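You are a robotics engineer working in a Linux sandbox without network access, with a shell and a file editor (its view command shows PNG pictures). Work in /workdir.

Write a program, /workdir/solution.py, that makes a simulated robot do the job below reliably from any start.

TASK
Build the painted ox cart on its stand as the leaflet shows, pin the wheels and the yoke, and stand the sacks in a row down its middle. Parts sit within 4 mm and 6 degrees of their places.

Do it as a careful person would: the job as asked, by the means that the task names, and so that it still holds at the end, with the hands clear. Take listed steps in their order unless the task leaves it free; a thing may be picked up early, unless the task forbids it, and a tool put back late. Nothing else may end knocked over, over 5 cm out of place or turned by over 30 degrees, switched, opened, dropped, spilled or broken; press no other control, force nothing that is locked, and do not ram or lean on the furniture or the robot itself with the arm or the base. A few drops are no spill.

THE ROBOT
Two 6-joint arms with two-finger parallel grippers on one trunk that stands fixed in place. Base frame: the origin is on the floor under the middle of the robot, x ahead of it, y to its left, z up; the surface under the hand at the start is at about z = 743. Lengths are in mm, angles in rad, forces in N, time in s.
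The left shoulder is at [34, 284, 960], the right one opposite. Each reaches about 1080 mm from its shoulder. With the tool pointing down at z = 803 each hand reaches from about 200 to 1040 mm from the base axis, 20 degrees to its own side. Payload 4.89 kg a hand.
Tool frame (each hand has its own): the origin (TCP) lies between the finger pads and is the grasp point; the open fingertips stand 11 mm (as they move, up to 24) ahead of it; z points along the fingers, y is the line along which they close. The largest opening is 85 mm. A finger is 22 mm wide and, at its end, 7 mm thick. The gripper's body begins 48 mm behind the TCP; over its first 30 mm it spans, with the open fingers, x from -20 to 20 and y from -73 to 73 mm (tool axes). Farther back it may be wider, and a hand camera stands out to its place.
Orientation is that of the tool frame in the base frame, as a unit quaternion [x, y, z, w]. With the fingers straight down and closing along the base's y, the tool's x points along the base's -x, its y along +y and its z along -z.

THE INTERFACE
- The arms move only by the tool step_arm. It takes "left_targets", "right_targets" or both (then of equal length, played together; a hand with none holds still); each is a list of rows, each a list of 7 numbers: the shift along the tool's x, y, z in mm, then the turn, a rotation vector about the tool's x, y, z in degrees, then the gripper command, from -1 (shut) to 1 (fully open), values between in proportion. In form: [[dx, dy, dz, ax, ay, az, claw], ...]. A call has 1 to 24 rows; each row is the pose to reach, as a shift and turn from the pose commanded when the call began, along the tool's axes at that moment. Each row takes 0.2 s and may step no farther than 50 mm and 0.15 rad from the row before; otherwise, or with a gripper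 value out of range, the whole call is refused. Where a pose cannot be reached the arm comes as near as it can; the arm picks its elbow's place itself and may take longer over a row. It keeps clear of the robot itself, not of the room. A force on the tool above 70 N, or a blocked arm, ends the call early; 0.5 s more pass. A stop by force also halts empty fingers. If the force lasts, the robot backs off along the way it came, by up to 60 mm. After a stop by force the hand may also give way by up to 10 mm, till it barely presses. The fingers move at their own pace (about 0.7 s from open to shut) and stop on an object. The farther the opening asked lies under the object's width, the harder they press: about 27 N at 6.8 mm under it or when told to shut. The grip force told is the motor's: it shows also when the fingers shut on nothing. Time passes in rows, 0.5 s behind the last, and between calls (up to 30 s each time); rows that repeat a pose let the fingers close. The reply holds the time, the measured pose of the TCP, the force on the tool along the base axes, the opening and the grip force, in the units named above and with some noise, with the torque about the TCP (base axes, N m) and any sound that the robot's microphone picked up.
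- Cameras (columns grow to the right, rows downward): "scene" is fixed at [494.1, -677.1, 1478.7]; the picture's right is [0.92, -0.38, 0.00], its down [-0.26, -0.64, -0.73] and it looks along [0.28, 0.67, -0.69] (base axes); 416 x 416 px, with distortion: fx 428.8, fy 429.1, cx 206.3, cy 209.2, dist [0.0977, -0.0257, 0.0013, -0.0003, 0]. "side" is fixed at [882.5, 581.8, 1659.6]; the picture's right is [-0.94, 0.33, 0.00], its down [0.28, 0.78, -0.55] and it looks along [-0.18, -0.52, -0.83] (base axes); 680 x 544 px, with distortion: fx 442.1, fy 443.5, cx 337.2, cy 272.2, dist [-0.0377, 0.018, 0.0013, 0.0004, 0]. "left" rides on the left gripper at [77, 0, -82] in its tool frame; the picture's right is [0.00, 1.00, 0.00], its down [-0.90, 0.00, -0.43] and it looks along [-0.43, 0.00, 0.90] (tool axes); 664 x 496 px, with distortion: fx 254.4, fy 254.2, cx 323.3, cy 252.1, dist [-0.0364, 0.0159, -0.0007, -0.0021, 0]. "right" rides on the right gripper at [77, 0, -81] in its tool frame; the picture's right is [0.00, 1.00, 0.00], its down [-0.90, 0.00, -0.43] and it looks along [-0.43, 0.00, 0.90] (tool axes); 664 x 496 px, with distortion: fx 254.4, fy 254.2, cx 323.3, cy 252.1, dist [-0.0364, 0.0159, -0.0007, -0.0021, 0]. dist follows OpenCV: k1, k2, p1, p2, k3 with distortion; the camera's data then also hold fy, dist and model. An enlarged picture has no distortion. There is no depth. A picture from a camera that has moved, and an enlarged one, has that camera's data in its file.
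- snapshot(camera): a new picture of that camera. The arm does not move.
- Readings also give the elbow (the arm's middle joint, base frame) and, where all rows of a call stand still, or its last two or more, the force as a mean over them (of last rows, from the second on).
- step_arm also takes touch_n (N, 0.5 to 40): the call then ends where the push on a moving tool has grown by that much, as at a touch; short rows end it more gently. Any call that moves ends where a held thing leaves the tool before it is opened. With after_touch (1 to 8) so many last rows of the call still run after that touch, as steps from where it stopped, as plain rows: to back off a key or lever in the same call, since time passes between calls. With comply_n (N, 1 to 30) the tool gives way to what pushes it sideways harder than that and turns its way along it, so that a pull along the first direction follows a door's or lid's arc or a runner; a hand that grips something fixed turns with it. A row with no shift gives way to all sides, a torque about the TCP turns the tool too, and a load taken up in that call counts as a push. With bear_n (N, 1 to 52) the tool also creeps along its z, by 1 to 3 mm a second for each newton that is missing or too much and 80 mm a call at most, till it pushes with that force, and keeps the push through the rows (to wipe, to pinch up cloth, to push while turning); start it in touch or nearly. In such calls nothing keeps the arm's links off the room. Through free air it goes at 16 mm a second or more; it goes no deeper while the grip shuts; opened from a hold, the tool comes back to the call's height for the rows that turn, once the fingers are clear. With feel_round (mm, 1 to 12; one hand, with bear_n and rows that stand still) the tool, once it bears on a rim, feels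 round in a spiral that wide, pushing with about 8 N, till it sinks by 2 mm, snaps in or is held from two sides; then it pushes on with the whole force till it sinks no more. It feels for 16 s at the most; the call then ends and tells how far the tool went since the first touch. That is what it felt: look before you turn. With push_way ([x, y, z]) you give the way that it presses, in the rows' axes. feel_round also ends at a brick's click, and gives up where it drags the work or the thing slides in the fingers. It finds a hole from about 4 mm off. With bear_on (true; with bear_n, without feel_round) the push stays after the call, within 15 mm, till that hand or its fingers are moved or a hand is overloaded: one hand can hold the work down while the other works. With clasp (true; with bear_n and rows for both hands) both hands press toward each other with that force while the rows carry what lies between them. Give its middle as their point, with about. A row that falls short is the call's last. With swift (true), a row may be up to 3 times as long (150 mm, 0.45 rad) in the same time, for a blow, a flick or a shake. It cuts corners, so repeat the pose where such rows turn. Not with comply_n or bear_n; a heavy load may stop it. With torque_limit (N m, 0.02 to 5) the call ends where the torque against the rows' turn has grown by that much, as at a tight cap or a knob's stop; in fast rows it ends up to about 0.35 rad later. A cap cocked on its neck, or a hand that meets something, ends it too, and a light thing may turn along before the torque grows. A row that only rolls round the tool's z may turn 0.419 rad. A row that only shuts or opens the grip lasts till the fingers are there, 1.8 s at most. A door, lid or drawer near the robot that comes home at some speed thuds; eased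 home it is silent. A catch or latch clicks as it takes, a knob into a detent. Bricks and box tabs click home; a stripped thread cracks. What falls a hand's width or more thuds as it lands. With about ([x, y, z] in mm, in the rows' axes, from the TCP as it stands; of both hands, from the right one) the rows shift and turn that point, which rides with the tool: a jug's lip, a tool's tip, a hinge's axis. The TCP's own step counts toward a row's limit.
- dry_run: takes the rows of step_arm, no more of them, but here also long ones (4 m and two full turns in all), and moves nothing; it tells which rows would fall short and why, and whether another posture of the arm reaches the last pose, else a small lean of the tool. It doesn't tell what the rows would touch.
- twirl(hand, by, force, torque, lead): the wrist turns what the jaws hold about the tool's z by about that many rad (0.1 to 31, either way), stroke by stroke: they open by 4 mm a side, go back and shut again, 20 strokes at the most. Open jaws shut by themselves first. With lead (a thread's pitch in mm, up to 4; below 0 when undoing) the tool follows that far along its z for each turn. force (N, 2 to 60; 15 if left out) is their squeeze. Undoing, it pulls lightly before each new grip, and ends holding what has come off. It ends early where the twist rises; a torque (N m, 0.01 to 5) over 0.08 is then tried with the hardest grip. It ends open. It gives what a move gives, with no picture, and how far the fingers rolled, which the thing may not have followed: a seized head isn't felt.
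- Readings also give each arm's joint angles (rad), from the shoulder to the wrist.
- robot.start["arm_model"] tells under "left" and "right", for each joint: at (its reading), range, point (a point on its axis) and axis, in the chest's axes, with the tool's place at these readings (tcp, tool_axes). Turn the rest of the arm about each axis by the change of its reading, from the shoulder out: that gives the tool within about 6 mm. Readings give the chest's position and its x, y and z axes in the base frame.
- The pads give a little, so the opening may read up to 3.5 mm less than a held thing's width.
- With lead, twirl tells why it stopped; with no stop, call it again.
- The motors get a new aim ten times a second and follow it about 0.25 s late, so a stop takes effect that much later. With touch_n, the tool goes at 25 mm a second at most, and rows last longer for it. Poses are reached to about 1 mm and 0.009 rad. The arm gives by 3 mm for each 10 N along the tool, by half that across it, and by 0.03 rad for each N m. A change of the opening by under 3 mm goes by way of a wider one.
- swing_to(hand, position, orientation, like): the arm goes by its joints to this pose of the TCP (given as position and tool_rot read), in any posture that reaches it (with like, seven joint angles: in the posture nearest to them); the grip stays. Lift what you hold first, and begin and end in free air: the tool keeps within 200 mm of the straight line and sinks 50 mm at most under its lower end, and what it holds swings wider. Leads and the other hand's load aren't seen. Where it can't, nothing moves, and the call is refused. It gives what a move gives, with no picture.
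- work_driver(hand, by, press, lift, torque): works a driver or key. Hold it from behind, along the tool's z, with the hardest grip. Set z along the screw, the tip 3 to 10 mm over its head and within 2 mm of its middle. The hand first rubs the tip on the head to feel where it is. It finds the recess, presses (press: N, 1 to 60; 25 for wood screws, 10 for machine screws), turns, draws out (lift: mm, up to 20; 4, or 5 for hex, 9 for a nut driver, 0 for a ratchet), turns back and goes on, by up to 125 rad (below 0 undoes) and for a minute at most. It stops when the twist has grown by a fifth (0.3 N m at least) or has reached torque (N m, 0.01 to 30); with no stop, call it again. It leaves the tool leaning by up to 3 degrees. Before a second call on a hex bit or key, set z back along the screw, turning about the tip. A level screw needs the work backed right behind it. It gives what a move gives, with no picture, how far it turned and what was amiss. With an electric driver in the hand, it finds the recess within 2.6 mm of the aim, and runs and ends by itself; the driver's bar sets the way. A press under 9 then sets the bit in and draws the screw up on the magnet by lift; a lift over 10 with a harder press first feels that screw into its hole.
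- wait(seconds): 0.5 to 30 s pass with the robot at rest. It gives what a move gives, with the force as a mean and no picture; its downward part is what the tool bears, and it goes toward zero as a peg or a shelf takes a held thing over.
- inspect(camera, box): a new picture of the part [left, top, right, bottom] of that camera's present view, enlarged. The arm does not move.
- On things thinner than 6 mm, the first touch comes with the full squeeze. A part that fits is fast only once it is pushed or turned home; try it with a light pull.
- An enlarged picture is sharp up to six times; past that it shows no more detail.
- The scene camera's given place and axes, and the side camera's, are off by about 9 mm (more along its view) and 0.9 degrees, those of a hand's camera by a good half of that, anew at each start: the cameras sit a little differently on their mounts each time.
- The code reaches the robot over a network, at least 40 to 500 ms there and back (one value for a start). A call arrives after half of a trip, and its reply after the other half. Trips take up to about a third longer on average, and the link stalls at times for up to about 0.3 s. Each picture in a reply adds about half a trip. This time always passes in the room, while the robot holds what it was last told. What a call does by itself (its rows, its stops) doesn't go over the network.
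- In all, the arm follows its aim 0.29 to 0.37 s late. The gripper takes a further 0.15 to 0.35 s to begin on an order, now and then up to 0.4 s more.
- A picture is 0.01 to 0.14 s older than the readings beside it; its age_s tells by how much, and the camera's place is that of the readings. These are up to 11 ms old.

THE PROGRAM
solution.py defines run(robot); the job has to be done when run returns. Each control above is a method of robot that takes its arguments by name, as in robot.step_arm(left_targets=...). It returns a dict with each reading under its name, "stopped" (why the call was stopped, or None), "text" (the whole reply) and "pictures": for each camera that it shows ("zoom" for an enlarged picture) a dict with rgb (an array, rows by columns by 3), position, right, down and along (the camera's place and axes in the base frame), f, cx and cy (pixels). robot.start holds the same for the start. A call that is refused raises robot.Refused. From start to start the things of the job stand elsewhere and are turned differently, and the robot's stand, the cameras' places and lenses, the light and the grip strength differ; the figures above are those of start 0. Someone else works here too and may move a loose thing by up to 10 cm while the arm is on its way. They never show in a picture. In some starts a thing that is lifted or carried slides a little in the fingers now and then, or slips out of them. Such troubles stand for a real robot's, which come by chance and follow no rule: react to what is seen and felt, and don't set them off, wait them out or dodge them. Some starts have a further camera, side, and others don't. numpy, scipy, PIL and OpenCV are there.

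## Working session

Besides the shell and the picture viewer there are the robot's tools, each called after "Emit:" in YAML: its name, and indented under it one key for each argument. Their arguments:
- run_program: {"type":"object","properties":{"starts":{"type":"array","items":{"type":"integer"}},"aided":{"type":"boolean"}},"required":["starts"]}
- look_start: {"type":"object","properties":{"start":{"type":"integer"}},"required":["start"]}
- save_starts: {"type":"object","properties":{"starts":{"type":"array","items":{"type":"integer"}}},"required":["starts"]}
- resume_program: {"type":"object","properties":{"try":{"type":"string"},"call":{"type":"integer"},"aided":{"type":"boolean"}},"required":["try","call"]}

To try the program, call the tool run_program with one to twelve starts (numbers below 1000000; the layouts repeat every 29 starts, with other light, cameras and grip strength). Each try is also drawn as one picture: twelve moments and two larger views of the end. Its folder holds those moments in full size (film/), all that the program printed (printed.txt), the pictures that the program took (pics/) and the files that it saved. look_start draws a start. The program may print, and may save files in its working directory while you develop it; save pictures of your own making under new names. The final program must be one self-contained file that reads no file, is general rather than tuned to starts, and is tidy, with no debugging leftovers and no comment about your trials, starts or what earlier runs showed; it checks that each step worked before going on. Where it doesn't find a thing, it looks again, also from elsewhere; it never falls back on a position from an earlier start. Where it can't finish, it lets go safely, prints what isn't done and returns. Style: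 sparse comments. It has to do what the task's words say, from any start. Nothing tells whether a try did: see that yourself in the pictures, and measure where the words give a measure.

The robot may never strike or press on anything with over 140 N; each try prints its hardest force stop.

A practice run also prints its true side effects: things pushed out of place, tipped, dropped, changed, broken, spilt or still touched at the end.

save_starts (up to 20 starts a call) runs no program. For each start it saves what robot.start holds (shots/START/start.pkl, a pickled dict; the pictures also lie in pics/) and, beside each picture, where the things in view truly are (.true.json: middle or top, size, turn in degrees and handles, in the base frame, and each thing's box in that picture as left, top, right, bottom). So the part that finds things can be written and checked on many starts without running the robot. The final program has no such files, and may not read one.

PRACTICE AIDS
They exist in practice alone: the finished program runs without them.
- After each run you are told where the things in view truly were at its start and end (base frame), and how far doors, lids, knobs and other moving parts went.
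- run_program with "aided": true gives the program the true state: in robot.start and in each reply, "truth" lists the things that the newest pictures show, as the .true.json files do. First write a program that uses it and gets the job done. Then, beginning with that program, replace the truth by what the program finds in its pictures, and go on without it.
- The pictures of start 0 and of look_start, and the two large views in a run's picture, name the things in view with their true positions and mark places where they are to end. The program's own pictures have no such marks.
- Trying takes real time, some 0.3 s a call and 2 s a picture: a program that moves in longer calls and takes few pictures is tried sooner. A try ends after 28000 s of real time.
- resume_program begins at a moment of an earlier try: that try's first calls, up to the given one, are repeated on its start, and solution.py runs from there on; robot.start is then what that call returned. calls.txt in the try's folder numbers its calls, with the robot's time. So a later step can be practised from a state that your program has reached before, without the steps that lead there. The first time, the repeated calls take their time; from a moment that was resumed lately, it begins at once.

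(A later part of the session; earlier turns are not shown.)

```bash
cd /workdir && sed -n 288,354p src/j_run.py && sed -n 1,60p src/i_build.py && cat src/g_cell.py
```

```text
                self.clear_doubts()
                if self.next_seat() is not seat or fails > 10 or self.in_vain > 2:
                    break
                holder = next((arm for arm in self.arms if arm.held), None)
                self.carry_on(holder, seat) if holder else self.fetch(seat)
            except (Mishap, self.robot.Refused) as mishap:
                print(f'Trying again: {mishap}.')
                note('mishap')  #dev
                fails += 1
        return self.next_seat() is not seat

    def review(self):
        """Looks the cart over from all sides, and doubts what doesn't seem to sit right."""
        if not self.riders(self.stand):
            return
        P = np.concatenate([bounds(t) for t in self.riders(self.stand)])
        views = self.views_of(P, 4, 10, self.riders(self.stand), (280, 350))
        self.fit(views, [self.stand], [self.stand.play(SLIDING)], (4, 2, 1))
        for part in self.riders(self.stand):
            start = part.local
            support, = self.fit(views, [part], [part.play((1.5, 1.5, 1.5, 2, 2, 2))], (3, 1.5, 1))
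            note('review', part.kind.name, support, untwist(inv(start) @ part.local))  #dev
            if support < SEEN or not self.seat_of(part):
                self.doubts.append(part)
            part.local = start

    def build(self):
        self.survey()
        if self.unseen:
            raise Mishap('the stand, the racks, the leaflet or the table are not found')
        note('survey', [(t.kind.name, t.centre) for t in self.things if t.parent is None])  #dev
        for name, kind, places in leaflet_steps():
            seats = sorted((Thing(kind, T, self.stand) for T in places), key=lambda seat: -seat.centre[0])
            self.steps += [(name, seat) for seat in seats]
        self.seats = [seat for _, seat in self.steps]
        self.doubts = self.loose(PIN)
        for _ in range(len(self.seats) + 12):
            seat = self.next_seat()
            if seat is None or not self.fill(seat):
                return
            if self.next_seat() is None:
                self.review()
                self.clear_doubts()

    def finish(self):
        """Sets down what is still held and takes the hands away."""
        for arm in 2 * self.arms:
            try:
                if arm.held and arm.width > 2:
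                    self.let_go(arm)
                self.park(arm)
            except (Mishap, self.robot.Refused) as mishap:
                print(f'Trouble: {mishap}.')


def run(robot):
    builder = Builder(robot)
    try:
        builder.build()
    except Exception as trouble:
        print(f'Stopped: {trouble}.')
    builder.finish()
    undone = [name for name, seat in builder.steps if builder.open_seats([seat])]
    if undone or not builder.steps:
        print('Not done:', ', '.join(undone) or 'the whole cart')
    else:
        print('The cart is built, pinned and loaded.')
# ---------------------------------------------------------------- handling the parts

IN_HAND = (3, 2, 3, 1.2, 5, 1.2)
IN_SLOT = (0.7, 0.7, 0.2, 1, 1, 2)
ON_TABLE = (4, 4, 0.3, 0.5, 0.5, 6)
IN_SEAT = (0.3, 0.3, 0.1, 0.4, 0.4, 1.5)
LEANING = (2, 2, 0.7, 1.5, 1.5, 3)
ANY_WAY = (3, 3, 3, 4, 4, 4)
SEEN = 0.42


def spun_like(kind, T, model):
    """T, turned as the kind allows to be most like the model."""
    if not kind.round:
        return min((T @ S for S in kind.same), key=lambda option: apart(option, model)[1])
    R = T[:3, :3].T @ model[:3, :3]
    return T @ turn('z', np.degrees(np.arctan2(R[1, 0] - R[0, 1], R[0, 0] + R[1, 1])))


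def spins(part):
    """The part's pose, and those that differ from it by a stake's grooves alone."""
    return [part.local @ spin for spin in turns(4 if part.kind is STAKE else 1)]


def bounds(thing):
    return apply(thing.at, thing.kind.corners)


def lies_flat(part):
    return any(angle(part.at[2, :3], rest[2, :3]) < 4 for rest in part.kind.rests) or part.kind.round and abs(part.at[2, 2]) < 0.07


def pad_middle(arm):
    return (finger_reach(arm.grasp.width) - 8) * UP


def mouths(seat):
    """Where the part's feet enter its seat."""
    out, travel = way_out(seat)
    return apply(seat.at, seat.kind.feet) + out * travel


def rims(seat):
    ring = np.c_[circle(12, 6), np.full(6, 2.0)] @ seat.at[:3, :3].T
    return (mouths(seat)[:, None] + ring).reshape(-1, 3)


class Hands(Cell):
    """Takes parts and puts them into their seats."""

    def __init__(self, robot):
        super().__init__(robot)
        self.doubts = []

    def seat_of(self, part):
        """The seat in which the part sits, if any."""
        for seat in self.seats:
            if seat.kind is part.kind and part.parent is self.stand:
                off, turned = part.kind.apart(part.at, seat.at)
                if off < 3.2 and turned < (12 if part.kind is PIN else 5):
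# ---------------------------------------------------------------- looking round

COARSE, FINE = (24, 16, 10, 6, 4), (4, 2, 1, 0.5, 0.3)
SHOVED, SLIDING = (15, 15, 0.01, 0.01, 0.01, 5), (2, 2, 0.01, 0.01, 0.01, 0.5)
MOUNTING = (4, 4, 8, 0.6, 0.6, 0.6)


def tool_down(p, yaw=0.0, pitch=0.0):
    return pose(p) @ turn('z', yaw) @ turn('y', 180 - pitch)


def looking(eye, target, roll):
    """The tool's pose when its camera has the target in view, clear of the fingers."""
    z = unit(target - eye)
    down = unit(UP - z * z[2])
    return pose(eye, np.c_[np.cross(down, z), down, z]) @ turn('z', roll) @ turn('x', -12) @ inv(NOMINAL_MOUNT)


def strain(q):
    """A cost for postures near full stretch or near a joint's end."""
    return 4 * max(0.75 - q[2], 0) + 3 * np.maximum(0.3 - np.minimum(q - JOINT_LOW, JOINT_HIGH - q), 0).sum()


class Cell:
    """The arms, the things on the table, and the means to see and get round them."""

    def __init__(self, robot):
        self.robot = robot
        self.arms = [Arm(robot, name) for name in HANDS]
        self.things, self.stand, self.leaflet, self.seats = [], None, None, []
        self.low, self.high = np.array([NEAR, -WIDE, TABLE]), np.array([FAR, WIDE, TABLE + 60])
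        self.chance, self.variety, self.missed = np.random.default_rng(0), 0.0, collections.Counter()
        self.unseen = [block(480, 1300, -900, 900, TABLE, TABLE + 160), block(960, 1300, -500, 500, TABLE, TABLE + 320)]

    def other(self, arm):
        return self.arms[arm is self.arms[0]]

    def free_arms(self):
        return [arm for arm in self.arms if not arm.held]

    def blocks(self, without=()):
        """The table and what is on it."""
        fixed = [t for t in self.things if t not in without and t.parent not in self.arms]
        return [TABLE_BLOCK, *(b for t in fixed for b in t.blocks())]

    def room(self, arm=None, without=()):
        """What is in the way; with an arm given, the other arm too."""
        other = arm and self.other(arm)
        return Room(self.blocks(without) + self.unseen, other and padded(other.balls(other.q)))

    def way_to(self, arm, goal):
        """A clear way for the arm; if there is none, the other one is sent off and this one lifted."""
        stops, other = arm.route(self.room(arm), goal), self.other(arm)
        if stops is None and not other.held and self.park(other):
            stops = arm.route(self.room(arm), goal)
        if stops is None and self.climb_out(arm):
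            stops = arm.route(self.room(arm), goal)
        return stops

    def climb_out(self, arm):
        """Lifts a hand that is hemmed in, by feel; true if it did."""
        room, postures = self.room(arm), [arm.joints(arm.raised(arm.at, lift), 0.05) for lift in range(0, 71, 10)]
        gaps = [-np.inf if q is None else room.clearance(arm.balls(q)) for q in postures]
        return gaps[0] < 14 and min(gaps) > min(gaps[0], 2) - 1.5 and not arm.line(arm.raised(arm.at, 70), 5, touch_n=10)

    def go(self, arm, goal):
        stops = self.way_to(arm, goal)
        if stops is None:
            raise Mishap(f'no clear way for the {arm.name} arm')
        arm.follow(stops)
        if apart(arm.at, goal)[0] > 10:
            raise Mishap(f'the {arm.name} arm fell short')

    def park(self, arm, far=False):
        over_table = (690, np.clip(520 * arm.side, self.low[1] + 130, self.high[1] - 130), 1020)
        beside = (350, 560 * arm.side, 1100) if far else (520, 500 * arm.side, 1060)
        home = tool_down(over_table if arm.held else beside, 0, 10)
        stops = apart(arm.at, home)[0] > 20 and arm.route(self.room(arm), home)
        if stops:
            arm.follow(stops)
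        return bool(stops)

    def make_way(self, arm, poses):
        """Sends the other arm off if it is near where this one is to work."""
        other, postures = self.other(arm), [q for q in map(arm.joints, poses) if q is not None]
        gap = lambda: min((self.room(arm).gaps(arm.balls(q))[-1] for q in postures), default=np.inf)
        for each, far in ((other, False), (other, True), (arm, False), (other, True)):
            if gap() < 20:
                self.park(each, far)
        if gap() < 5:
            raise Mishap(f'the {other.name} arm is in the way')

    def look(self, arm, P=None, margin=12.0):
        """A picture from the arm's camera, enlarged to the points P."""
        if P is None:
            picture = self.robot.snapshot(camera=arm.name)['pictures'][arm.name]
        else:
            lens = self.robot.start['pictures'][arm.name]
            size = np.array(lens['rgb'].shape[1::-1])
            local = apply(inv(arm.at @ NOMINAL_MOUNT @ arm.camera.error), P)
            depth = np.maximum(local[:, 2:], 30)
            uv = lens['f'] * local[:, :2] / depth + (lens['cx'], lens['cy'])
            pad = lens['f'] * margin / depth
            low, high = np.clip((uv - pad).min(0), 0, size), np.clip((uv + pad).max(0), 0, size)
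            extent = size * np.clip(((high - low) / size).max(), 1 / 6, 1)
            corner = np.clip((low + high - extent) / 2, 0, size - extent)
            box = [int(k) for k in (*corner, *(corner + extent))]
            picture = self.robot.inspect(camera=arm.name, box=box)['pictures']['zoom']
        view = View(picture, arm.camera)
        view.blockers = [solid for each in self.arms for solid in each.solids()]
        return view

    def viewpoints(self, arm, P, without=(), across=(), beside=None, ranges=(230, 310), steep=0):
        """Tool poses (cost, pose) that show the points P well and from another side than the eyes across."""
        centre, q_now, other = P.mean(0), arm.q, self.other(arm)
        options = []
        for azimuth, height, far in itertools.product(range(0, 360, 20), (20, 35, 50, 65, 80), ranges):
            ray = (turn('z', azimuth) @ turn('y', -height))[:3, 0]
            cost = far / 150 + sum(4 * (ray @ unit(eye - centre)) ** 2 for eye in across) + (not across) * (80 - height) / 30
            cost += max(steep - height, 0) / 8 + self.variety * self.chance.random()
            for roll in (0, 90, 180, 270):
                T = looking(centre + far * ray, centre, roll)
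                q = arm.joints(T)
                if q is not None:
                    options.append((cost + strain(q) + 0.15 * np.abs(q - q_now).sum(), tuple(centre + far * ray), T))
        room = self.room(arm if other.held else None)
        solids = [(t.kind.mesh, t.at) for t in self.things if t not in without]
        if beside is not None:
            room.balls = np.concatenate([padded(other.balls(other.joints(T, 1.0))) for T in beside])
            solids += other.solids()
        hidden = functools.lru_cache(None)(lambda eye: 1 - in_sight(np.array(eye), P, solids).mean())
        best = []
        for cost, eye, T in sorted(options, key=by_cost):
            if len(best) >= 4 and cost > best[3][0]:
                break
            balls = arm.balls(arm.joints(T))
            if lowest(balls) > HEADROOM and room.clearance(balls) > 22:
                best = sorted(best + [(cost + 9 * hidden(eye), T)], key=by_cost)
        return best[:4]

    def view_from(self, arms, P, **wishes):
        """Takes one of the arms to where it sees the points P; gives that arm, or None."""
        options = [(cost, arm, T) for arm in arms for cost, T in self.viewpoints(arm, P, **wishes)]
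        for _, arm, T in sorted(options, key=by_cost):
            stops = self.way_to(arm, T)
            if stops:
                arm.follow(stops)
                return arm
        return None

    def views_of(self, P, count=2, margin=12.0, without=(), ranges=(230, 310), steep=35, earlier=()):
        """So many more pictures of the points P, from different sides."""
        views = list(earlier)
        for _ in range(count):
            arm = self.view_from(self.free_arms(), P, without=without, across=[v.pose[:3, 3] for v in views], ranges=ranges, steep=steep)
            if arm:
                if not in_sight((arm.at @ NOMINAL_MOUNT)[:3, 3], P, self.other(arm).solids()).all():
                    self.park(self.other(arm))
                views.append(self.look(arm, P, margin))
        return views

    def sweep(self, again=0):
        """Pictures of the whole table; each further sweep takes them from other places."""
        views = []
        dx, dy = ((0, 0), (-60, -70), (40, 80))[again % 3]
        for arm in self.free_arms():
            self.park(self.other(arm))
            for x, y, yaw, pitch in ((640, 130, 0, 10), (790, 130, -150, -5), (800, 330, -90, 0), (620, 450, 0, 10)):
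                T = tool_down((x + dx, (y + dy) * arm.side, 1050), yaw * arm.side, pitch)
                stops = arm.route(self.room(arm), T)
                if stops:
                    arm.follow(stops)
                    views.append(self.look(arm))
        return views

    def fit(self, views, things, unknowns, reaches=FINE):
        return fit(views, things, unknowns, [t for t in self.things if t not in things], reaches)

    def riders(self, thing):
        return [t for t in self.things if t.parent is thing]

    def balance(self, views):
        """Takes each camera's colour cast from the grey of the table."""
        grid = fill([block(560, 950, -500, 500, TABLE, TABLE)], 12)
        for arm in self.arms:
            rgb = np.concatenate([sample(v.rgb, v.project(grid)[None])[0][v.sees(grid)] for v in views if v.camera is arm.camera])
            rgb = rgb[rgb.mean(1) > 40]
            rgb /= rgb.mean(1, keepdims=True)
            white = np.ones(3)
            for within in (0.25, 0.12, 0.06, 0.04):
                white = np.median(rgb[np.abs(rgb - white).max(1) < within], 0)
            arm.camera.white = white.astype(np.float32)

    def find_large(self, views, members, places):
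        """The last of the members, with the others on it, at the best of the places; or None."""
        tried = []
        for T in places:
            thing = Thing(members[-1][0], T)
            group = [thing] + [Thing(k, local, thing) for k, local in members[:-1]]
            mounts = [slack(arm.camera, 'error', MOUNTING) for arm in self.arms if self.unseen]
            tried.append((np.mean(self.fit(views, group, [thing.play(SHOVED), *mounts], COARSE)), group))
            for undo, _ in mounts:
                undo(np.zeros(6))
        note('large', sorted(t[0] for t in tried))  #dev
        support, group = max(tried, key=by_cost, default=(0, None))
        return group if support > 0.42 else None

    def find_leaflet(self, views):
        poses = np.array([shift(x, y, TABLE) @ turn('z', yaw) for x in range(860, 1160, 10)
                          for y in range(-360, 361, 12) for yaw in range(-15, 16, 3)])
        scores = Evidence(views, self.things).contrast(LEAFLET, poses)
        tried = []
        for _ in range(6):
            leaflet = Thing(LEAFLET, poses[scores.argmax()])
            scores[np.abs(poses[:, :2, 3] - leaflet.at[:2, 3]).max(1) < 30] = -np.inf
            tried.append((self.fit(views, [leaflet], [leaflet.play(SHOVED)], COARSE[1:])[0], leaflet))
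        note('leaflet', [(t[0], t[1].at[:2, 3]) for t in tried])  #dev
        support, self.leaflet = max(tried, key=by_cost)
        self.things.append(self.leaflet)
        return support > 0.4

    def find_table(self, views):
        """Narrows the room in which parts may lie to the table's top."""
        tables = [Thing(TABLETOP, shift(NEAR + 40, y, TABLE)) for y in range(-160, 161, 40)]
        tried = [(self.fit(views, [table], [table.play(SHOVED)], COARSE)[0], table) for table in tables]
        support, table = max(tried, key=by_cost)
        note('table', sorted(t[0] for t in tried), table.at[:2, 3], heading(table.at))  #dev
        corners = apply(table.at, TABLETOP.corners)
        self.low[:2], self.high[1] = corners[:, :2].min(0), corners[:, 1].max()
        return support > 0.5

    def find_furniture(self, views):
        """Finds the stand and the racks, from them how the cameras sit on the hands, and then the leaflet and the table."""
        self.things = []
        for arm in self.arms:
            arm.camera.error = arm.camera.offset = arm.bias = SAME
        for members, y0, y1, height, ways in (([(STAND, SAME)], -400, 400, 110, 2), (rack_load(1) + [(RACK, SAME)], 0, WIDE, 55, 1),
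                                              (rack_load(-1) + [(RACK, SAME)], -WIDE, 0, 55, 1)):
            places = Evidence(views, self.things).places(members, (NEAR, y0, TABLE + height - 20), (FAR, y1, TABLE + height + 20))
            group = self.find_large(views, members, [T @ spin for T in places for spin in turns(ways)])
            if group is None:
                return False
            self.things += group
        self.stand = self.things[0]
        unknowns = [t.play((6, 6, 0.2, 0.02, 0.02, 2) if t.parent is None else (0.6, 0.6, 0.2, 0.3, 0.3, 0.5)) for t in self.things]
        unknowns += [slack(arm.camera, 'error', MOUNTING) for arm in self.arms]
        unknowns.append(slack(self.arms[1].camera, 'offset', (1, 1, 1, 0.02, 0.02, 0.02)))
        support = self.fit(views, self.things, unknowns, (14, 10, 6, 4, 2, 1.5))
        note('furniture', support, [untwist(arm.camera.error) for arm in self.arms])  #dev
        self.arms[1].bias = self.arms[1].camera.offset
        sure = min(s for s, t in zip(support, self.things) if t.parent is None) > 0.63
        return sure and self.find_leaflet(views) and self.find_table(views)

    def levels(self, p):
        """Heights of the flat tops at or beside a point."""
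        tops = {TABLE}
        for thing in self.things:
            for T, half, _ in thing.blocks() if thing.kind in (STAND, RACK) else ():
                if half[:2].min() > 30 and np.all(np.abs(apply(inv(T), p)[:2]) < half[:2] + 8):
                    tops.add(T[2, 3] + half[2])
        return tops

    def judge(self, kind, T, flat, traces):
        """Fits a part from the pose T on; gives how good the match is, and the part. The leaflet's pictures don't count."""
        part = Thing(kind, T)
        spread = (4, 4, 0.6, 0.8, 0.8, 8) if flat else (4, 4, 4, 8, 8, 8)
        support, = self.fit([traces.views[k] for k in traces.chosen], [part], [part.play(spread)], (6, 4, 2.5, 1.5, 1, 0.7))
        match = traces.score(part.at[None])[0]
        if depth_in(self.leaflet.blocks(), part.centre[None])[0] < 2:
            return 0.0, part
        gap = depth_in(self.blocks(without=[self.leaflet]), apply(part.at, kind.mesh.edges[:, 0])).min()
        amiss = max(gap - 2.5, 0) + max(-gap - 2, 0) * (not any(kind.apart(home.at, part.at)[0] < 8 for home in self.homes(kind)))
        note('  judge', flat, support, match, amiss, apply(part.at, kind.mesh.middle), part.at[:3, 2]) if VERBOSE else 0  #dev
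        quality = support + 0.7 * match + 0.06 * bool(flat) - min(0.03 * amiss, 0.3)
        return quality * np.clip(match / 0.12, 0, 1) * min(support / 0.4, 1), part

    def homes(self, kind):
        """The slots and seats that are made for this kind."""
        racks = [t for t in self.things if t.kind is RACK]
        slots = [Thing(k, T, rack) for rack, side in zip(racks, (1, -1)) for k, T in rack_load(side) + PIN_HOLES]
        return [home for home in slots + self.seats if home.kind is kind]

    def search(self, kind, views, low, high, count=1, least=0.55, guess=None):
        """Up to count parts of a kind, not yet known, with their centres in the box; the likeliest first."""
        everything, solid, found = Traces(views, self.things, kind, self.low, self.high), self.blocks(), []
        seeds = [p for p in peaks(everything.level, kind, low, high, 30) if -10 < depth_in(solid, p[None])[0] < kind.radius + 10]
        for seed in seeds[:count + 3] + ([guess.centre] if guess else []):
            if any(np.linalg.norm(seed - part.centre) < kind.radius / 2 for _, part in found):
                continue
            traces = everything.best_views(seed)
            guesses = [t.at for t in [guess, *self.homes(kind)] if t and np.linalg.norm(t.centre - seed) < kind.radius]
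            options = traces.poses_near(seed, solid, self.levels(seed), guesses)
            tried = [self.judge(kind, T, flat, traces) for score, T, flat in options if score > max(0.08, 0.7 * options[0][0])]
            tried += [self.judge(kind, T, False, traces) for T in guesses]
            quality, part = min(tried, key=by_gain, default=(0, None))
            if quality > 0.3:
                tried += [self.judge(kind, part.at @ twin, False, traces) for twin in kind.twins]
                quality, part = min(tried, key=by_gain)
            note('seed', kind.name, seed, sorted([t[0] for t in tried])[::-1][:4])  #dev
            if quality > least:
                part.local = kind.squared(part.local)
                found.append((quality, part))
        parts = []
        for _, part in sorted(found, key=by_gain):
            if all(depth_in(p.blocks(), apply(part.at, kind.body)).min() > -1 for p in parts):
                parts.append(part)
        return parts[:count]

    def survey(self):
        views = []
        for again in range(3):
            views += self.sweep(again)
            self.balance(views)
            if self.stand is None or self.unseen:
                if not self.find_furniture(views):
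                    continue
                self.unseen = []
            for kind, count in 2 * ((YOKE, 1), (SACK, 3), (PIN, 3)):
                missing = count - sum(t.kind is kind for t in self.things)
                if missing:
                    self.things += self.search(kind, views, self.low - (10, 10, 0), self.high + (0, 10, 0), missing)
            if sum(t.kind in (YOKE, SACK, PIN) for t in self.things) == 7:
                return
```

```bash
cd /workdir && cat src/d_parts.py && cat mock.py
```

```text
# ---------------------------------------------------------------- the parts
# The cart's frame lies on the middle of the bed, with x away from the tongue. A part's z is the way
# in which it comes out of its place on the cart.

TABLE, BED_HEIGHT, RACK_HEIGHT = 743.0, 120.0, 32.0
AXLE_Z, WHEEL_Y, PIN_Y, YOKE_X, TONGUE_Z = -35.0, 62.5, 96.0, -180.0, -22.0
NEAR, FAR, WIDE = 490.0, 1100.0, 760.0
UPRIGHT, CAMERA_BODY = turn('x', 90), np.array([83.0, 0, -98])
SAME = np.eye(4)
QUARTER_TURNS = Rotation.create_group('O').as_matrix()


def turns(n):
    return [turn('z', 360 * k / n) for k in range(n)]


def block(x0, x1, y0, y1, z0, z1, T=SAME, round_=False):
    middle = T @ shift((x0 + x1) / 2, (y0 + y1) / 2, (z0 + z1) / 2)
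    return middle, np.array([x1 - x0, y1 - y0, z1 - z0]) / 2, round_


TABLE_BLOCK = block(480, 1300, -1500, 1500, TABLE - 60, TABLE)


def drum(r, z0, z1, T=SAME):
    return block(-r, r, -r, r, z0, z1, T, True)


def fill(blocks, gap, inset=0.0):
    """A grid of points through the blocks."""
    points = []
    for T, half, round_ in blocks:
        half = np.maximum(half - inset, 0)
        P = np.array(list(itertools.product(*(np.linspace(-h, h, int(np.ceil(2 * h / gap)) + 1) for h in half))))
        if round_:
            P[:, :2] *= np.minimum(1, half[0] / np.maximum(np.hypot(P[:, :1], P[:, 1:2]), 1e-6))
        points.append(apply(T, P))
    return np.concatenate(points)


def spread_out(P, count):
    """Indices of so many of the points, as far apart as can be."""
    chosen, gaps = [], np.linalg.norm(P - P.mean(0), axis=1) + 1e4
    for _ in range(count):
        chosen.append(gaps.argmax())
        gaps = np.minimum(gaps, np.linalg.norm(P - P[chosen[-1]], axis=1))
    return chosen


def depth_in(blocks, P):
    """Signed distance of each point from the blocks, below zero inside."""
    poses, half, round_ = (np.array(k) for k in zip(*blocks))
    return signed_distance(poses, half, round_, P).min(0)


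def signed_distance(poses, half, round_, P):
    local = np.abs((P[None] - poses[:, None, :3, 3]) @ poses[:, :3, :3])
    local[round_, :, 0] = np.hypot(local[round_, :, 0], local[round_, :, 1])
    local[round_, :, 1] = -1e3
    d = local - half[:, None]
    out = np.maximum(d, 0)
    return np.sqrt((out * out).sum(2)) + np.minimum(d.max(2), 0)


def finger_reach(width):
    """How far the fingertips stand ahead of the TCP."""
    return np.sqrt(57.5 ** 2 - (width / 2 - 5.7) ** 2) - 33


class Grasp:
    """The tool in a part's frame: it closes along y on the frame's origin, which lies depth behind the fingertips.

    span is what the open fingers have to clear. Where that is more than the width, the part turns as
    they close: settled is then the tool's pose afterwards, and the hold is too unsure for mounting.
    """

    def __init__(self, frame, tilt, width, depth, across=0.0, cost=0.0, span=0.0):
        self.T = self.settled = frame @ turn('y', 180 + tilt) @ shift(across, 0, depth - finger_reach(width))
        self.frame, self.width, self.span, self.cost, self.mounts = frame, width, max(span, width), cost, span <= width


def both_ways(values):
    return sorted({side * value for value in values for side in (1, -1)})


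def top_grasps(frame, width, depth, tilts, cost=0.0):
    return [Grasp(frame, tilt, width, depth, 0, cost + abs(tilt) / 30) for tilt in both_ways(tilts)]


def floor_grasps(frame, width, room, tilts, cost=0.0, span=0.0, best=0.0):
    """Grasps whose fingers end room below the frame's origin."""
    grasps = []
    for tilt in tilts:
        s, c = np.sin(np.radians(abs(tilt))), np.cos(np.radians(tilt))
        edge = min(11.0, room / max(2 * s, 1e-6))
        grasps.append(Grasp(frame, tilt, width, (room - edge * s) / c, np.sign(tilt) * (11 - edge),
                            cost + abs(tilt - best) / 30, span))
    return grasps


def low_grasps(frame, width, room, leans, cost=0.0, span=0.0):
    """Grasps on a lying part, leaning toward its top."""
    return [grasp for side in (1, -1) for grasp in floor_grasps(
        frame @ turn('y', 90 * side), width, room, [-side * lean for lean in leans], cost, span, -45 * side)]


class Kind:
    """What is known of a kind of thing.

    rests are its poses on a flat support, same the turns that leave it as it is, feet the points that go
    in first, travel how far they slide in, and drops how far above its place it may be let go. painted
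    are the blocks that bear its colour, coats the shares of colours on them, waists further frames
    and widths at which it can be pinched, and clarity how well its edges show.
    """

    def __init__(self, name, colour, mesh, blocks, rests, painted=None, same=(SAME,), grasps=(),
                 travel=0.0, feet=((0, 0, 0),), drops=(0,), coats=None, waists=(), clarity=1.0):
        self.name, self.colour, self.mesh, self.blocks, self.clarity = name, colour, mesh, blocks, clarity
        self.rests, self.same, self.travel, self.feet, self.drops = rests, same, travel, np.array(feet, float), drops
        self.grasps = sorted((grasp for grasp in grasps if depth_in(blocks, apply(grasp.T, [CAMERA_BODY]))[0] > 36),
                             key=lambda grasp: grasp.cost)
        self.waists = [*{id(g.frame): (g.frame, g.width) for g in grasps if g.mounts}.values(), *waists]
        self.radius = np.linalg.norm(mesh.tris - mesh.middle, axis=2).max()
        self.round = len(same) > 4
        self.corners = fill([block(*np.c_[mesh.low, mesh.high].ravel())], 1e4)
        painted = painted or blocks
        self.coats = [(palette(shares), under or painted) for shares, under in coats or [({colour: 1}, None)]]
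        self.size = size = np.prod(painted[0][1]) ** (1 / 3)
        chance = np.random.default_rng(0)
        self.body = chance.permutation(fill(painted, size / 2, 1.5))[:60]
        margin = 4 + size / 10
        around = fill(painted, size / 2, -margin)
        self.around = chance.permutation(around[depth_in(painted, around) > 0.9 * margin])[:60]
        self.centre = painted[0][0][:3, 3]

    def apart(self, A, B):
        """Distance in mm and angle in degrees between two poses, but for turns that make no difference."""
        turned = angle(A[:3, 2], B[:3, 2]) if self.round else min(apart(A @ S, B)[1] for S in self.same)
        return np.linalg.norm(apply(A, self.centre) - apply(B, self.centre)), turned

    def squared(self, T):
        """The same pose, with a round part's y level."""
        if not self.round or abs(T[2, 2]) > 0.995:
            return T
        y = unit(np.cross(T[:3, 2], UP))
        return pose(T[:3, 3], np.c_[np.cross(y, T[:3, 2]), y, T[:3, 2]])

    def twins(self):
        """Turns after which the part fills much the same room, and so may be mistaken for itself."""
        extent, twins = self.mesh.high - self.mesh.low, [SAME]
        for R, pivot in itertools.product(QUARTER_TURNS, (self.mesh.middle, self.centre)):
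            T = pose(pivot) @ pose(R=R) @ pose(-pivot)
            if np.abs(np.abs(R) @ extent - extent).max() < extent.max() / 4:
                if all(np.any(np.greater(self.apart(T, other), (4, 45))) for other in twins):
                    twins.append(T)
        return twins[1:]

    def skin(self):
        """Points spread evenly over the surface, their normals and which of the coats is there."""
        P = np.random.default_rng(0).uniform(self.mesh.low - 1, self.mesh.high + 1, (60000, 3))
        depth = lambda P: np.array([depth_in(under, P) for _, under in self.coats])
        P = P[np.abs(depth(P).min(0) - 0.2) < 0.2]
        N = unit(np.stack([depth(P + d).min(0) - depth(P - d).min(0) for d in 0.1 * np.eye(3)], 1))
        chosen = spread_out(np.c_[P, N * self.radius / 4], 160)
        return np.float32(P[chosen]), np.float32(N[chosen]), depth(P[chosen]).argmin(0)

    def balls(self):
        balls = []
        for b in self.blocks:
            thin = max(b[1].min(), 2.0)
            P = np.unique(fill([b], max(1.6 * thin, 9), thin).round(2), axis=0)
            balls.append(np.c_[P, np.full(len(P), 1.15 * thin)])
        return np.concatenate(balls)


def stand_kind():
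    mesh = Mesh().box(-83, 83, -61, 61, -22, 0, ORANGE).box(-200, -83, -9, 9, -40, -22, ORANGE)
    for x, y in itertools.product((-70, 70), (-48, 48)):
        mesh.hole(rect(x - 6.3, x + 6.3, y - 6.3, y + 6.3), 0)
    for x in (YOKE_X - 12, YOKE_X + 12):
        mesh.box(x - 2.25, x + 2.25, -9, 9, -22, -17.5, PLAIN)
    mesh.hole(circle(2.65, 12, YOKE_X), TONGUE_Z).box(-12, 12, -61, 61, -48, -22, GREEN)
    for side in (1, -1):
        mesh.lathe([(6, 61), (6, 106), (4, 109)], PLAIN, shift(z=AXLE_Z) @ turn('x', -90 * side))
        mesh.hole(circle(2.5, 12, 0, side * PIN_Y), AXLE_Z + 5.75)
    mesh.box(-195, 90, -105, 105, -120, -106, PLAIN)
    mesh.box(-20, 20, -20, 20, -106, -48, PLAIN, plain=True).box(-146, -134, -6, 6, -106, -40, PLAIN, plain=True)
    painted = [block(-83, 83, -61, 61, -22, 0), block(-200, -83, -9, 9, -40, -22)]
    blocks = painted + [block(-195, 90, -105, 105, -120, -106), block(-12, 12, -61, 61, -48, -22),
                        drum(6, -109, 109, shift(z=AXLE_Z) @ UPRIGHT), block(-194, -166, -9, 9, -22, -17.5),
                        block(-20, 20, -20, 20, -106, -48), block(-146, -134, -6, 6, -106, -40)]
    grasps = [Grasp(shift(-150, 0, -30) @ T, tilt, 18, 8, 0, abs(tilt) / 30, 22) for T in turns(2) for tilt in (0, 25, -25)]
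    return Kind('stand', ORANGE, mesh, blocks, [shift(z=BED_HEIGHT)], painted, grasps=grasps,
                coats=[({ORANGE: 0.5, MAROON: 0.5, GREEN: 0.08, GREY: 0.1}, None)])


def rack_kind():
    mesh = Mesh().box(-25, 225, -95, 95, -RACK_HEIGHT, 0, TAN)
    return Kind('rack', TAN, mesh, [block(-25, 225, -95, 95, -RACK_HEIGHT, 0)], [shift(z=RACK_HEIGHT)])


def table_kind():
    return Kind('table', GREY, Mesh().box(0, 700, -630, 630, -30, 0, PLAIN), [block(0, 700, -630, 630, -30, 0)], [SAME])


def leaflet_kind():
    lean = turn('y', 28.7)
    sheet, prop = (block(0, thick, -210, 210, 0, 320, lean) for thick in (4, 170))
    kind = Kind('leaflet', PAPER, Mesh().box(0, 2, -210, 210, 0, 320, PAPER, lean), [prop], [SAME], [sheet],
                coats=[({PAPER: 0.7, MAROON: 0.15, RED: 0.15, ORANGE: 0.05, GREEN: 0.1, YELLOW: 0.1, BLUE: 0.05}, None)])
    rim = lambda d: apply(lean, [(0, y, z) for y in np.linspace(-210 - d, 210 + d, 15) for z in np.linspace(-d, 200, 9)
                                 if z == -d or abs(y) > 209 + d])
    kind.body, kind.around = rim(-8), rim(10)
    return kind


def stake_kind():
    """The grooves face along x and y."""
    s, w, d = 9.95, 3.6, 5.2
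    ring = np.array([(-s, -s), (s, -s), (s, -w), (d, -w), (d, w), (s, w), (s, s), (w, s), (w, d), (-w, d), (-w, s), (-s, s)])
    mesh = Mesh().prism(ring, 0, 70, YELLOW)
    mesh.loft([(rect(-h, h, -h, h), z) for h, z in ((4.2, -17.3), (6, -14.8), (6, 0))], PLAIN)
    blocks = [block(-10, 10, -10, 10, 0, 70), block(-6, 6, -6, 6, -17.3, 0)]
    rests = [shift(z=10) @ turn('y', 90) @ T for T in turns(4)] + [shift(z=70) @ turn('y', 180)]
    grasps = []
    for T in turns(4):
        grasps += top_grasps(shift(z=56) @ T, 20, 15, (0, 15, 30, 45))
        for z, leans, cost in ((55, (0, 30, 45, 60), 3), (35, (-45, -20, 0, 25, 50), 4), (14, (-50, -25, 0), 4)):
            grasps += low_grasps(shift(z=z) @ T, 20, 8.5, leans, cost)
    return Kind('stake', YELLOW, mesh, blocks, rests, blocks[:1], grasps=grasps, travel=17.3, feet=[(0, 0, -17.3)],
                waists=[(shift(z=z) @ T, width) for z, width in ((66, 20), (4, 20), (-11, 12)) for T in turns(4)[:2]],
                coats=[({YELLOW: 1, BRASS: 0.3}, None), ({MAROON: 0.5, TAN: 0.4, ORANGE: 0.2}, blocks[1:])])


def panel_kind(name, colour, half, low, high, pattern):
    x = np.linspace(1, -1, 13)
    ring = np.r_[[(-half, 3), (2 - half, 0), (half - 2, 0), (half, 3)], np.c_[x * half, high - (high - low) * x * x]]
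    mesh, inset = Mesh().prism(ring, -2.95, 2.95, colour, UPRIGHT), 0.055 * high
    for T in turns(2):
        mesh.mark(np.roll(rect(inset - half, half - inset, inset, low), 1, 0), 2.95, LINE, T @ UPRIGHT)
        mesh.mark([(half / 2, high - inset), (-half / 2, high - inset)], 2.95, LINE, T @ UPRIGHT)
    blocks = [block(-half, half, -3, 3, 0, low), block(-0.7 * half, 0.7 * half, -3, 3, low, high)]
    top = lambda x: high - (high - low) * (x / half) ** 2
    grasps = top_grasps(shift(z=high - 13), 6, 14, (0, 15, 30))
    for side in (1, -1):
        grasps += [Grasp(shift(-side * aside, 0, high - 11), side * tilt, 6, 12, 0, tilt / 30) for tilt, aside in ((45, 11), (54, 19))]
        for x, z, way in ((half / 2, top(half / 2) - 9, 10), (half - 18, low - 10, 50), (half - 9, low / 2, 90),
                          (half - 12, 12, 135), (half / 3, 9, 180)):
            grasps += top_grasps(shift(side * x, 0, z) @ turn('y', side * way), 6, 9, (0, 30), 4)
    for x, T in itertools.product(both_ways((0, 15, 28)), turns(2)):
        width = top(max(abs(x) - 11, 0))
        grasps += floor_grasps(shift(x, 0, width / 2) @ turn('x', 90) @ T, width, 2, both_ways((0, 20, 40)), 4 + abs(x) / 40)
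    return Kind(name, colour, mesh, blocks, [shift(z=3) @ turn('x', -90)], same=turns(2), grasps=grasps, travel=70,
                feet=[(half - 3, 0, 0), (3 - half, 0, 0)], coats=[({colour: 0.8, YELLOW: 0.45, BRASS: 0.15, GREY: 0.1, **pattern}, None)])


def wheel_kind():
    """It is held by its hub, since there is no room for a finger between the wheel and the cart."""
    mesh = Mesh().lathe([(64.9, 0), (64.9, 9.6)], PLAIN, n=48).lathe([(14, 9.6), (14, 24)], BLUE)
    mesh.hole(circle(6.5, 20), 24).hole(circle(6.5, 20), 0, turn('x', 180))
    tyre = circle(64.1, 48)[np.arange(48, -1, -1) % 48]
    mesh.mark(tyre, 9.6, RED).mark(tyre, 0, RED, turn('x', 180))
    blocks = [drum(65, 0, 10), drum(14, 10, 24)]
    grasps = []
    for tilt in both_ways((0, 20, 35, 50)):
        s, c = np.sin(np.radians(abs(tilt))), np.cos(np.radians(tilt))
        edge = 11.0 if tilt == 0 else 6.5 * s + 2
        grasps.append(Grasp(shift(z=18), tilt, 28, (6.5 - edge * s) / c, np.sign(tilt) * (11 - edge), abs(abs(tilt) - 20) / 30))
    rim = lambda z: shift(65, 0, z) @ turn('y', 90) @ turn('z', 90)
    for T in turns(2):
        grasps += top_grasps(rim(4.8) @ shift(z=-8) @ T, 9.6, 10, (0, 30), 4)
        # A wheel that lies on its hub is scooped up by the rim.
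        for slope, depth, span in ((28, 11, 17), (36, 10, 19.5), (45, 9.5, 23)):
            grasps.append(Grasp(rim(9.6) @ turn('x', slope) @ shift(y=-span / 2) @ T, 0, 9.6, depth, 0, 3 + slope / 12, span))
            grasps[-1].settled = Grasp(rim(4.8) @ T, 0, 9.6, depth).T
    return Kind('wheel', PAINTED, mesh, blocks, [SAME, shift(z=24) @ turn('y', 180)], blocks[:1], turns(24), grasps, 109 - WHEEL_Y,
                coats=[({RED: 0.4, BLUE: 0.3, YELLOW: 0.45, BRASS: 0.15, GREY: 0.15, GREEN: 0.15}, [drum(64, 5, 10), blocks[1]]),
                       ({GREY: 0.7}, [drum(65, 0.2, 9.8)]), ({RED: 1}, [drum(64, 0, 5)])])


def pin_kind():
    mesh = Mesh().lathe([(1.1, -26), (2.2, -23), (2.2, 0)], BRASS, n=16).lathe([(6.05, 0), (6.05, 14), (4, 17)], BRASS)
    blocks = [drum(6, 0, 17), drum(2.2, -26, 0)]
    head = shift(z=8)
    grasps = top_grasps(head, 12, 6.5, (0,)) + [Grasp(head, tilt, 12, 5, -3 * np.sign(tilt), abs(tilt) / 30) for tilt in both_ways((15, 30))]
    grasps += low_grasps(head, 12, 5, (-55, -45, -35, -20, 0, 20, 35, 45, 55), 2)
    for askew, span in ((14, 16), (27, 22), (40, 32)):
        for a in both_ways([askew]):
            grasps += low_grasps(head @ turn('x', a), 12, 5, both_ways((0, 20, 35, 45)), 2 + askew / 8, span)
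    for a, width, leans, cost in ((90, 42, (0, 20, 35, 50), 5), (70, 40, (0, 20), 9), (110, 40, (0, 20), 9)):
        grasps += low_grasps(shift(z=-4.5) @ turn('x', a), width, 5, leans, cost, 43)
    return Kind('pin', BRASS, mesh, blocks, [shift(z=6) @ turn('y', 90), shift(z=17) @ turn('y', 180)],
                same=turns(24), grasps=grasps, travel=26, feet=[(0, 0, -26)], drops=(0, 5, 10), waists=[(shift(z=-15), 4.4)])


def yoke_kind():
    a = np.linspace(0, np.pi, 9)
    half = np.r_[[(9.6, 5.2), (9.6, 0)], np.c_[43 - 20 * np.cos(a), 12.7 * np.sin(a)],
                 [(76, 0), (78.5, 14.3), (71.5, 17.6), (46.4, 25.5), (38, 25.1), (9.6, 17)]]
    mesh = Mesh().prism(np.r_[half, half[::-1] * [-1, 1]], -9.05, 9.05, GREEN, UPRIGHT).hole(circle(2.6, 12), 17)
    painted = [block(-78, 78, -9, 9, 10, 18), block(-58, -26, -9, 9, 14, 25), block(26, 58, -9, 9, 14, 25)]
    blocks = [block(-78.5, 78.5, -9, 9, 0, 17.5), block(-64, -18, -9, 9, 17, 25.5), block(18, 64, -9, 9, 17, 25.5)]
    rests = [SAME, shift(z=9) @ turn('x', -90), shift(z=25.5) @ turn('x', 180)]
    grasps, tilts = [], both_ways((0, 25, 50))
    for x in (-23, 23):
        grasps += top_grasps(shift(x, 0, 12), 18, 9, (0,)) + top_grasps(shift(x, 0, 13), 18, 6, (15, 30))
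    for x, z in ((-66, 13), (-43, 19), (-16, 10), (16, 10), (43, 19), (66, 13)):
        grasps += floor_grasps(shift(x, 0, z), 18, 9, tilts, 3 + abs(x) / 30)
        grasps += floor_grasps(shift(x, 0, z) @ turn('x', 180), 18, min(24 - z, 9), tilts, 4 + abs(x) / 30)
    for (x, z, width), T in itertools.product(((-43, 18, 15), (0, 8.7, 17.4), (43, 18, 15)), turns(2)):
        grasps += floor_grasps(shift(x, 0, z) @ turn('x', 90) @ T, width, 7.5, tilts, 4.5)
    return Kind('yoke', GREEN, mesh, blocks, rests, painted, turns(2), grasps, 5.2, [(9.6, 0, 0), (-9.6, 0, 0)])


def sack_kind():
    mesh = Mesh().lathe([(15, 0), (20, 7), (20, 52.5), (18.5, 57.7), (7, 69), (10.5, 82)], JUTE)
    blocks = [drum(20, 0, 58), drum(10.5, 58, 82), drum(15, 58, 63)]
    grasps = top_grasps(shift(z=44), 40, 11, (0, 15, 30)) + low_grasps(shift(z=36), 40, 12, (-45, -20, 0, 15, 30, 45, 60), 3)
    return Kind('sack', JUTE, mesh, blocks, [SAME, shift(z=20) @ turn('y', 90)], [drum(20, 0, 58), drum(8, 58, 82)],
                turns(24), grasps, 70, coats=[({JUTE: 1, RED: 0.05}, None)], waists=[(shift(z=77), 21), (shift(z=12), 40)], clarity=0.8)


TABLETOP, STAND, RACK, LEAFLET, STAKE, WHEEL, PIN, YOKE, SACK = (make() for make in (
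    table_kind, stand_kind, rack_kind, leaflet_kind, stake_kind, wheel_kind, pin_kind, yoke_kind, sack_kind))
GATE = panel_kind('gate', BLUE, 42.45, 55.9, 65.9, {RED: 0.12, ORANGE: 0.06, MAROON: 0.06})
SIDE = panel_kind('side', RED, 64.5, 49.5, 60, {GREEN: 0.04, ORANGE: 0.04})
PIN_HOLES = [(PIN, shift(y=y)) for y in (-22, 22)]


def rack_load(side):
    """What the left (1) or the right (-1) rack holds."""
    return [(GATE, shift(52, 0, -14) @ turn('z', 90)), (SIDE, shift(150, -45 * side, -14)),
            (WHEEL, shift(151.5, 45 * side, 41) @ turn('z', 90 * side) @ turn('y', 90)),
            *((STAKE, shift(0, y, 0) @ turn('z', -90 * side)) for y in (-75, 75))]


def leaflet_steps():
    """The places on the cart, step by step as the leaflet has them."""
    corners = ((-70, -48, 0), (70, -48, 90), (70, 48, 180), (-70, 48, 270))
    return [('stake', STAKE, [shift(x, y) @ turn('z', yaw) for x, y, yaw in corners]),
            ('gate', GATE, [shift(x) @ turn('z', 90) for x in (-70, 70)]),
            ('side', SIDE, [shift(0, y) for y in (-48, 48)]),
            ('wheel', WHEEL, [shift(0, s * WHEEL_Y, AXLE_Z) @ turn('z', 90 * s) @ turn('y', 90) for s in (-1, 1)]),
            ('wheel pin', PIN, [shift(0, s * PIN_Y, AXLE_Z + 6) for s in (-1, 1)]),
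            ('yoke', YOKE, [shift(YOKE_X, 0, TONGUE_Z - 5.2) @ turn('z', 90)]),
            ('yoke pin', PIN, [shift(YOKE_X, 0, TONGUE_Z + 11.8)]),
            ('sack', SACK, [shift(x) for x in (42.5, 0, -42.5)])]


"""kinematic mock: no pictures, perfect perception; exercises planning and control flow"""
from dev import *; load()
g=globals();VERB=os.environ.get('V')
def note(*a):
    if VERB or a[0] in('draw nearer','onward','hindrance'): print('   ',*[np.round(x,1) if isinstance(x,(float,np.ndarray)) else x for x in a])
class Robot:
    class Refused(Exception): pass
    def __init__(s,n):
        s.start=pickle.load(open(f'shots/{n}/start.pkl','rb'));s.r={k:v for k,v in s.start.items() if k!='pictures'};s.t=0;s.w={};s.calls=0;s.pics=0
    def step_arm(s,**kw):
        h='left' if 'left_targets' in kw else 'right';rows=kw[h+'_targets'];T0=pose(s.r[h+'_position'],Rotation.from_quat(s.r[h+'_tool_rot']).as_matrix());prev=T0
        assert 1<=len(rows)<=24
        for r in rows:
            T=T0@twist(r[:6]);d,a=apart(prev,T);prev=T
            if d>50 or a>8.59: raise s.Refused(f'row {d} {a}')
            s.t+=max(.2,d/25 if 'touch_n' in kw else 0)
            arm=B.arms[h=='right']
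            if arm.joints(T,.06) is None: print('   unreachable row',h,T[:3,3],T[:3,2])
        s.t+=1;s.calls+=1;s.r[h+'_position']=T[:3,3];s.r[h+'_tool_rot']=Rotation.from_matrix(T[:3,:3]).as_quat();w=(rows[-1][6]+1)*42.5
        s.r[h+'_width']=w if w>0 else s.w[h]
        if kw.get('touch_n')==2:
            s.r[h+'_position']=T[:3,3]+(0,0,6);return dict(s.r,stopped='as much as was asked')
        return dict(s.r)
    def wait(s,seconds): return dict(s.r)
class V:
    def __init__(s,arm): s.pose=arm.at@NOMINAL_MOUNT
def look(self,arm,P=None,margin=0): self.robot.pics+=1;self.robot.t+=.5;return V(arm)
def table(B):
    B.leaflet=[t for t in B.things if t.kind is LEAFLET][0];B.low[:2]=530,-630;B.high[1]=630
def survey(self):
    self.sweep();self.things=truth_things(g,N);self.stand=self.things[0];self.unseen=[]
    if N in LF: [t for t in self.things if t.kind is LEAFLET][0].local=shift(*LF[N][:2],743)@turn('z',LF[N][2])
    table(self)
    for _ in range(2):
        self.things.append(Thing(SACK,pose(Planner(self,Thing(SACK)).places[-1])))
LF={0:(994,48,2),1:(1007,8,2),2:(1011,-108,1),3:(968,56,5),5:(953,-43,3),7:(1015,76,1),11:(998,112,5),12:(1004,-81,-1),20:(1014,-44,-2),21:(1016,-3,-1),18:(1015,0,0),26:(1015,0,0)}
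Cell.look=look;Cell.survey=survey;Cell.fit=lambda self,views,things,*a:[.8]*len(things)
_ex=Builder.examine
def examine(self,part):
    self.search=lambda kind,*a,**k:[Thing(kind,kind.squared(part.at))];_ex(self,part)
Builder.examine=examine
_sz=Hands.seize
def seize(self,part,arm,grasp,st): self.robot.w[arm.name]=grasp.width;self.robot.n=getattr(self.robot,'n',0)+1;_sz(self,part,arm,grasp,st)
Hands.seize=seize
_in=Builder.__init__
def init(self,r): global B;B=self;_in(self,r)
Builder.__init__=init
if __name__=='__main__':
  for N in map(int,sys.argv[1:]):
    R=Robot(N);t0=time.time();print(N,end=' ');run(R);print(f'   robot {R.t:.0f}s calls {R.calls} pics {R.pics} picks {R.n} cpu {time.time()-t0:.0f}s',flush=True)
```

```bash
cd /workdir && ls runs | tail -30; cat /tmp/d6.py; for d in runs/021*138* runs/021*141*; do echo $d; ls $d; done
```

```text
019_start206
019_start207
019_start208
019_start209
019_start210
019_start211
020_start105
020_start107
020_start108
020_start111
020_start113
020_start114
020_start115
020_start117
020_start118
020_start119
020_start123
020_start128
021_start138
021_start140
021_start141
021_start145
021_start149
021_start150
021_start151
021_start153
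021_start154
021_start155
021_start156
021_start158
from mockp import *
import mockp
P=G['Planner']
def rescue(self):
    B=self.cell
    skin=carry(self.part.at,np.insert(self.kind.skin[0],3,0,axis=1));print('clear',self.room.clearance(skin))
    names=['table']+[t.kind.name for t in B.things if t is not self.part for b in t.blocks()]+['arm']
    for yaw in turns(12):
        o=[]
        for d in (4,8,16,30,60):
            g=self.room.gaps(carry(pose(d*yaw[:3,0]),skin));o.append(f'{names[g.argmin()]}{g.min():.1f}')
        print(yaw[:2,0].round(1),o)
    print([(round(c,1),a.name,T[:3,3].round().tolist(),T[:3,2].round(1).tolist()) for c,a,T in self.touches()[:6]])
    print(self.dragging())
    raise SystemExit
P.rescue=rescue
for seed in sys.argv[1:]:
    try: case(int(seed),[])
    except SystemExit: pass
runs/021_start138
calls.txt
film
film.png
notes.txt
pics
printed.txt
replies00.pkl
replies01.pkl
replies02.pkl
replies03.pkl
search_0121.pkl
search_0125.pkl
search_0295.pkl
search_0299.pkl
search_0320.pkl
search_0332.pkl
search_0345.pkl
search_0358.pkl
search_0371.pkl
search_0383.pkl
search_0394.pkl
search_0405.pkl
search_0417.pkl
search_0430.pkl
search_0441.pkl
search_0452.pkl
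search_0464.pkl
search_0477.pkl
search_0490.pkl
search_0502.pkl
search_0514.pkl
search_0526.pkl
search_0539.pkl
search_0550.pkl
search_0562.pkl
search_0573.pkl
search_0584.pkl
search_0595.pkl
solution.py
runs/021_start141
calls.txt
film
film.png
notes.txt
pics
printed.txt
replies00.pkl
replies01.pkl
replies02.pkl
search_0124.pkl
search_0128.pkl
search_0131.pkl
search_0192.pkl
search_0196.pkl
search_0272.pkl
search_0276.pkl
search_0298.pkl
search_0300.pkl
search_0313.pkl
search_0325.pkl
search_0338.pkl
search_0351.pkl
search_0363.pkl
search_0376.pkl
search_0388.pkl
search_0401.pkl
search_0412.pkl
search_0425.pkl
search_0438.pkl
search_0451.pkl
search_0463.pkl
search_0476.pkl
search_0488.pkl
search_0501.pkl
search_0514.pkl
search_0525.pkl
search_0536.pkl
search_0548.pkl
search_0560.pkl
search_0572.pkl
search_0584.pkl
solution.py
```

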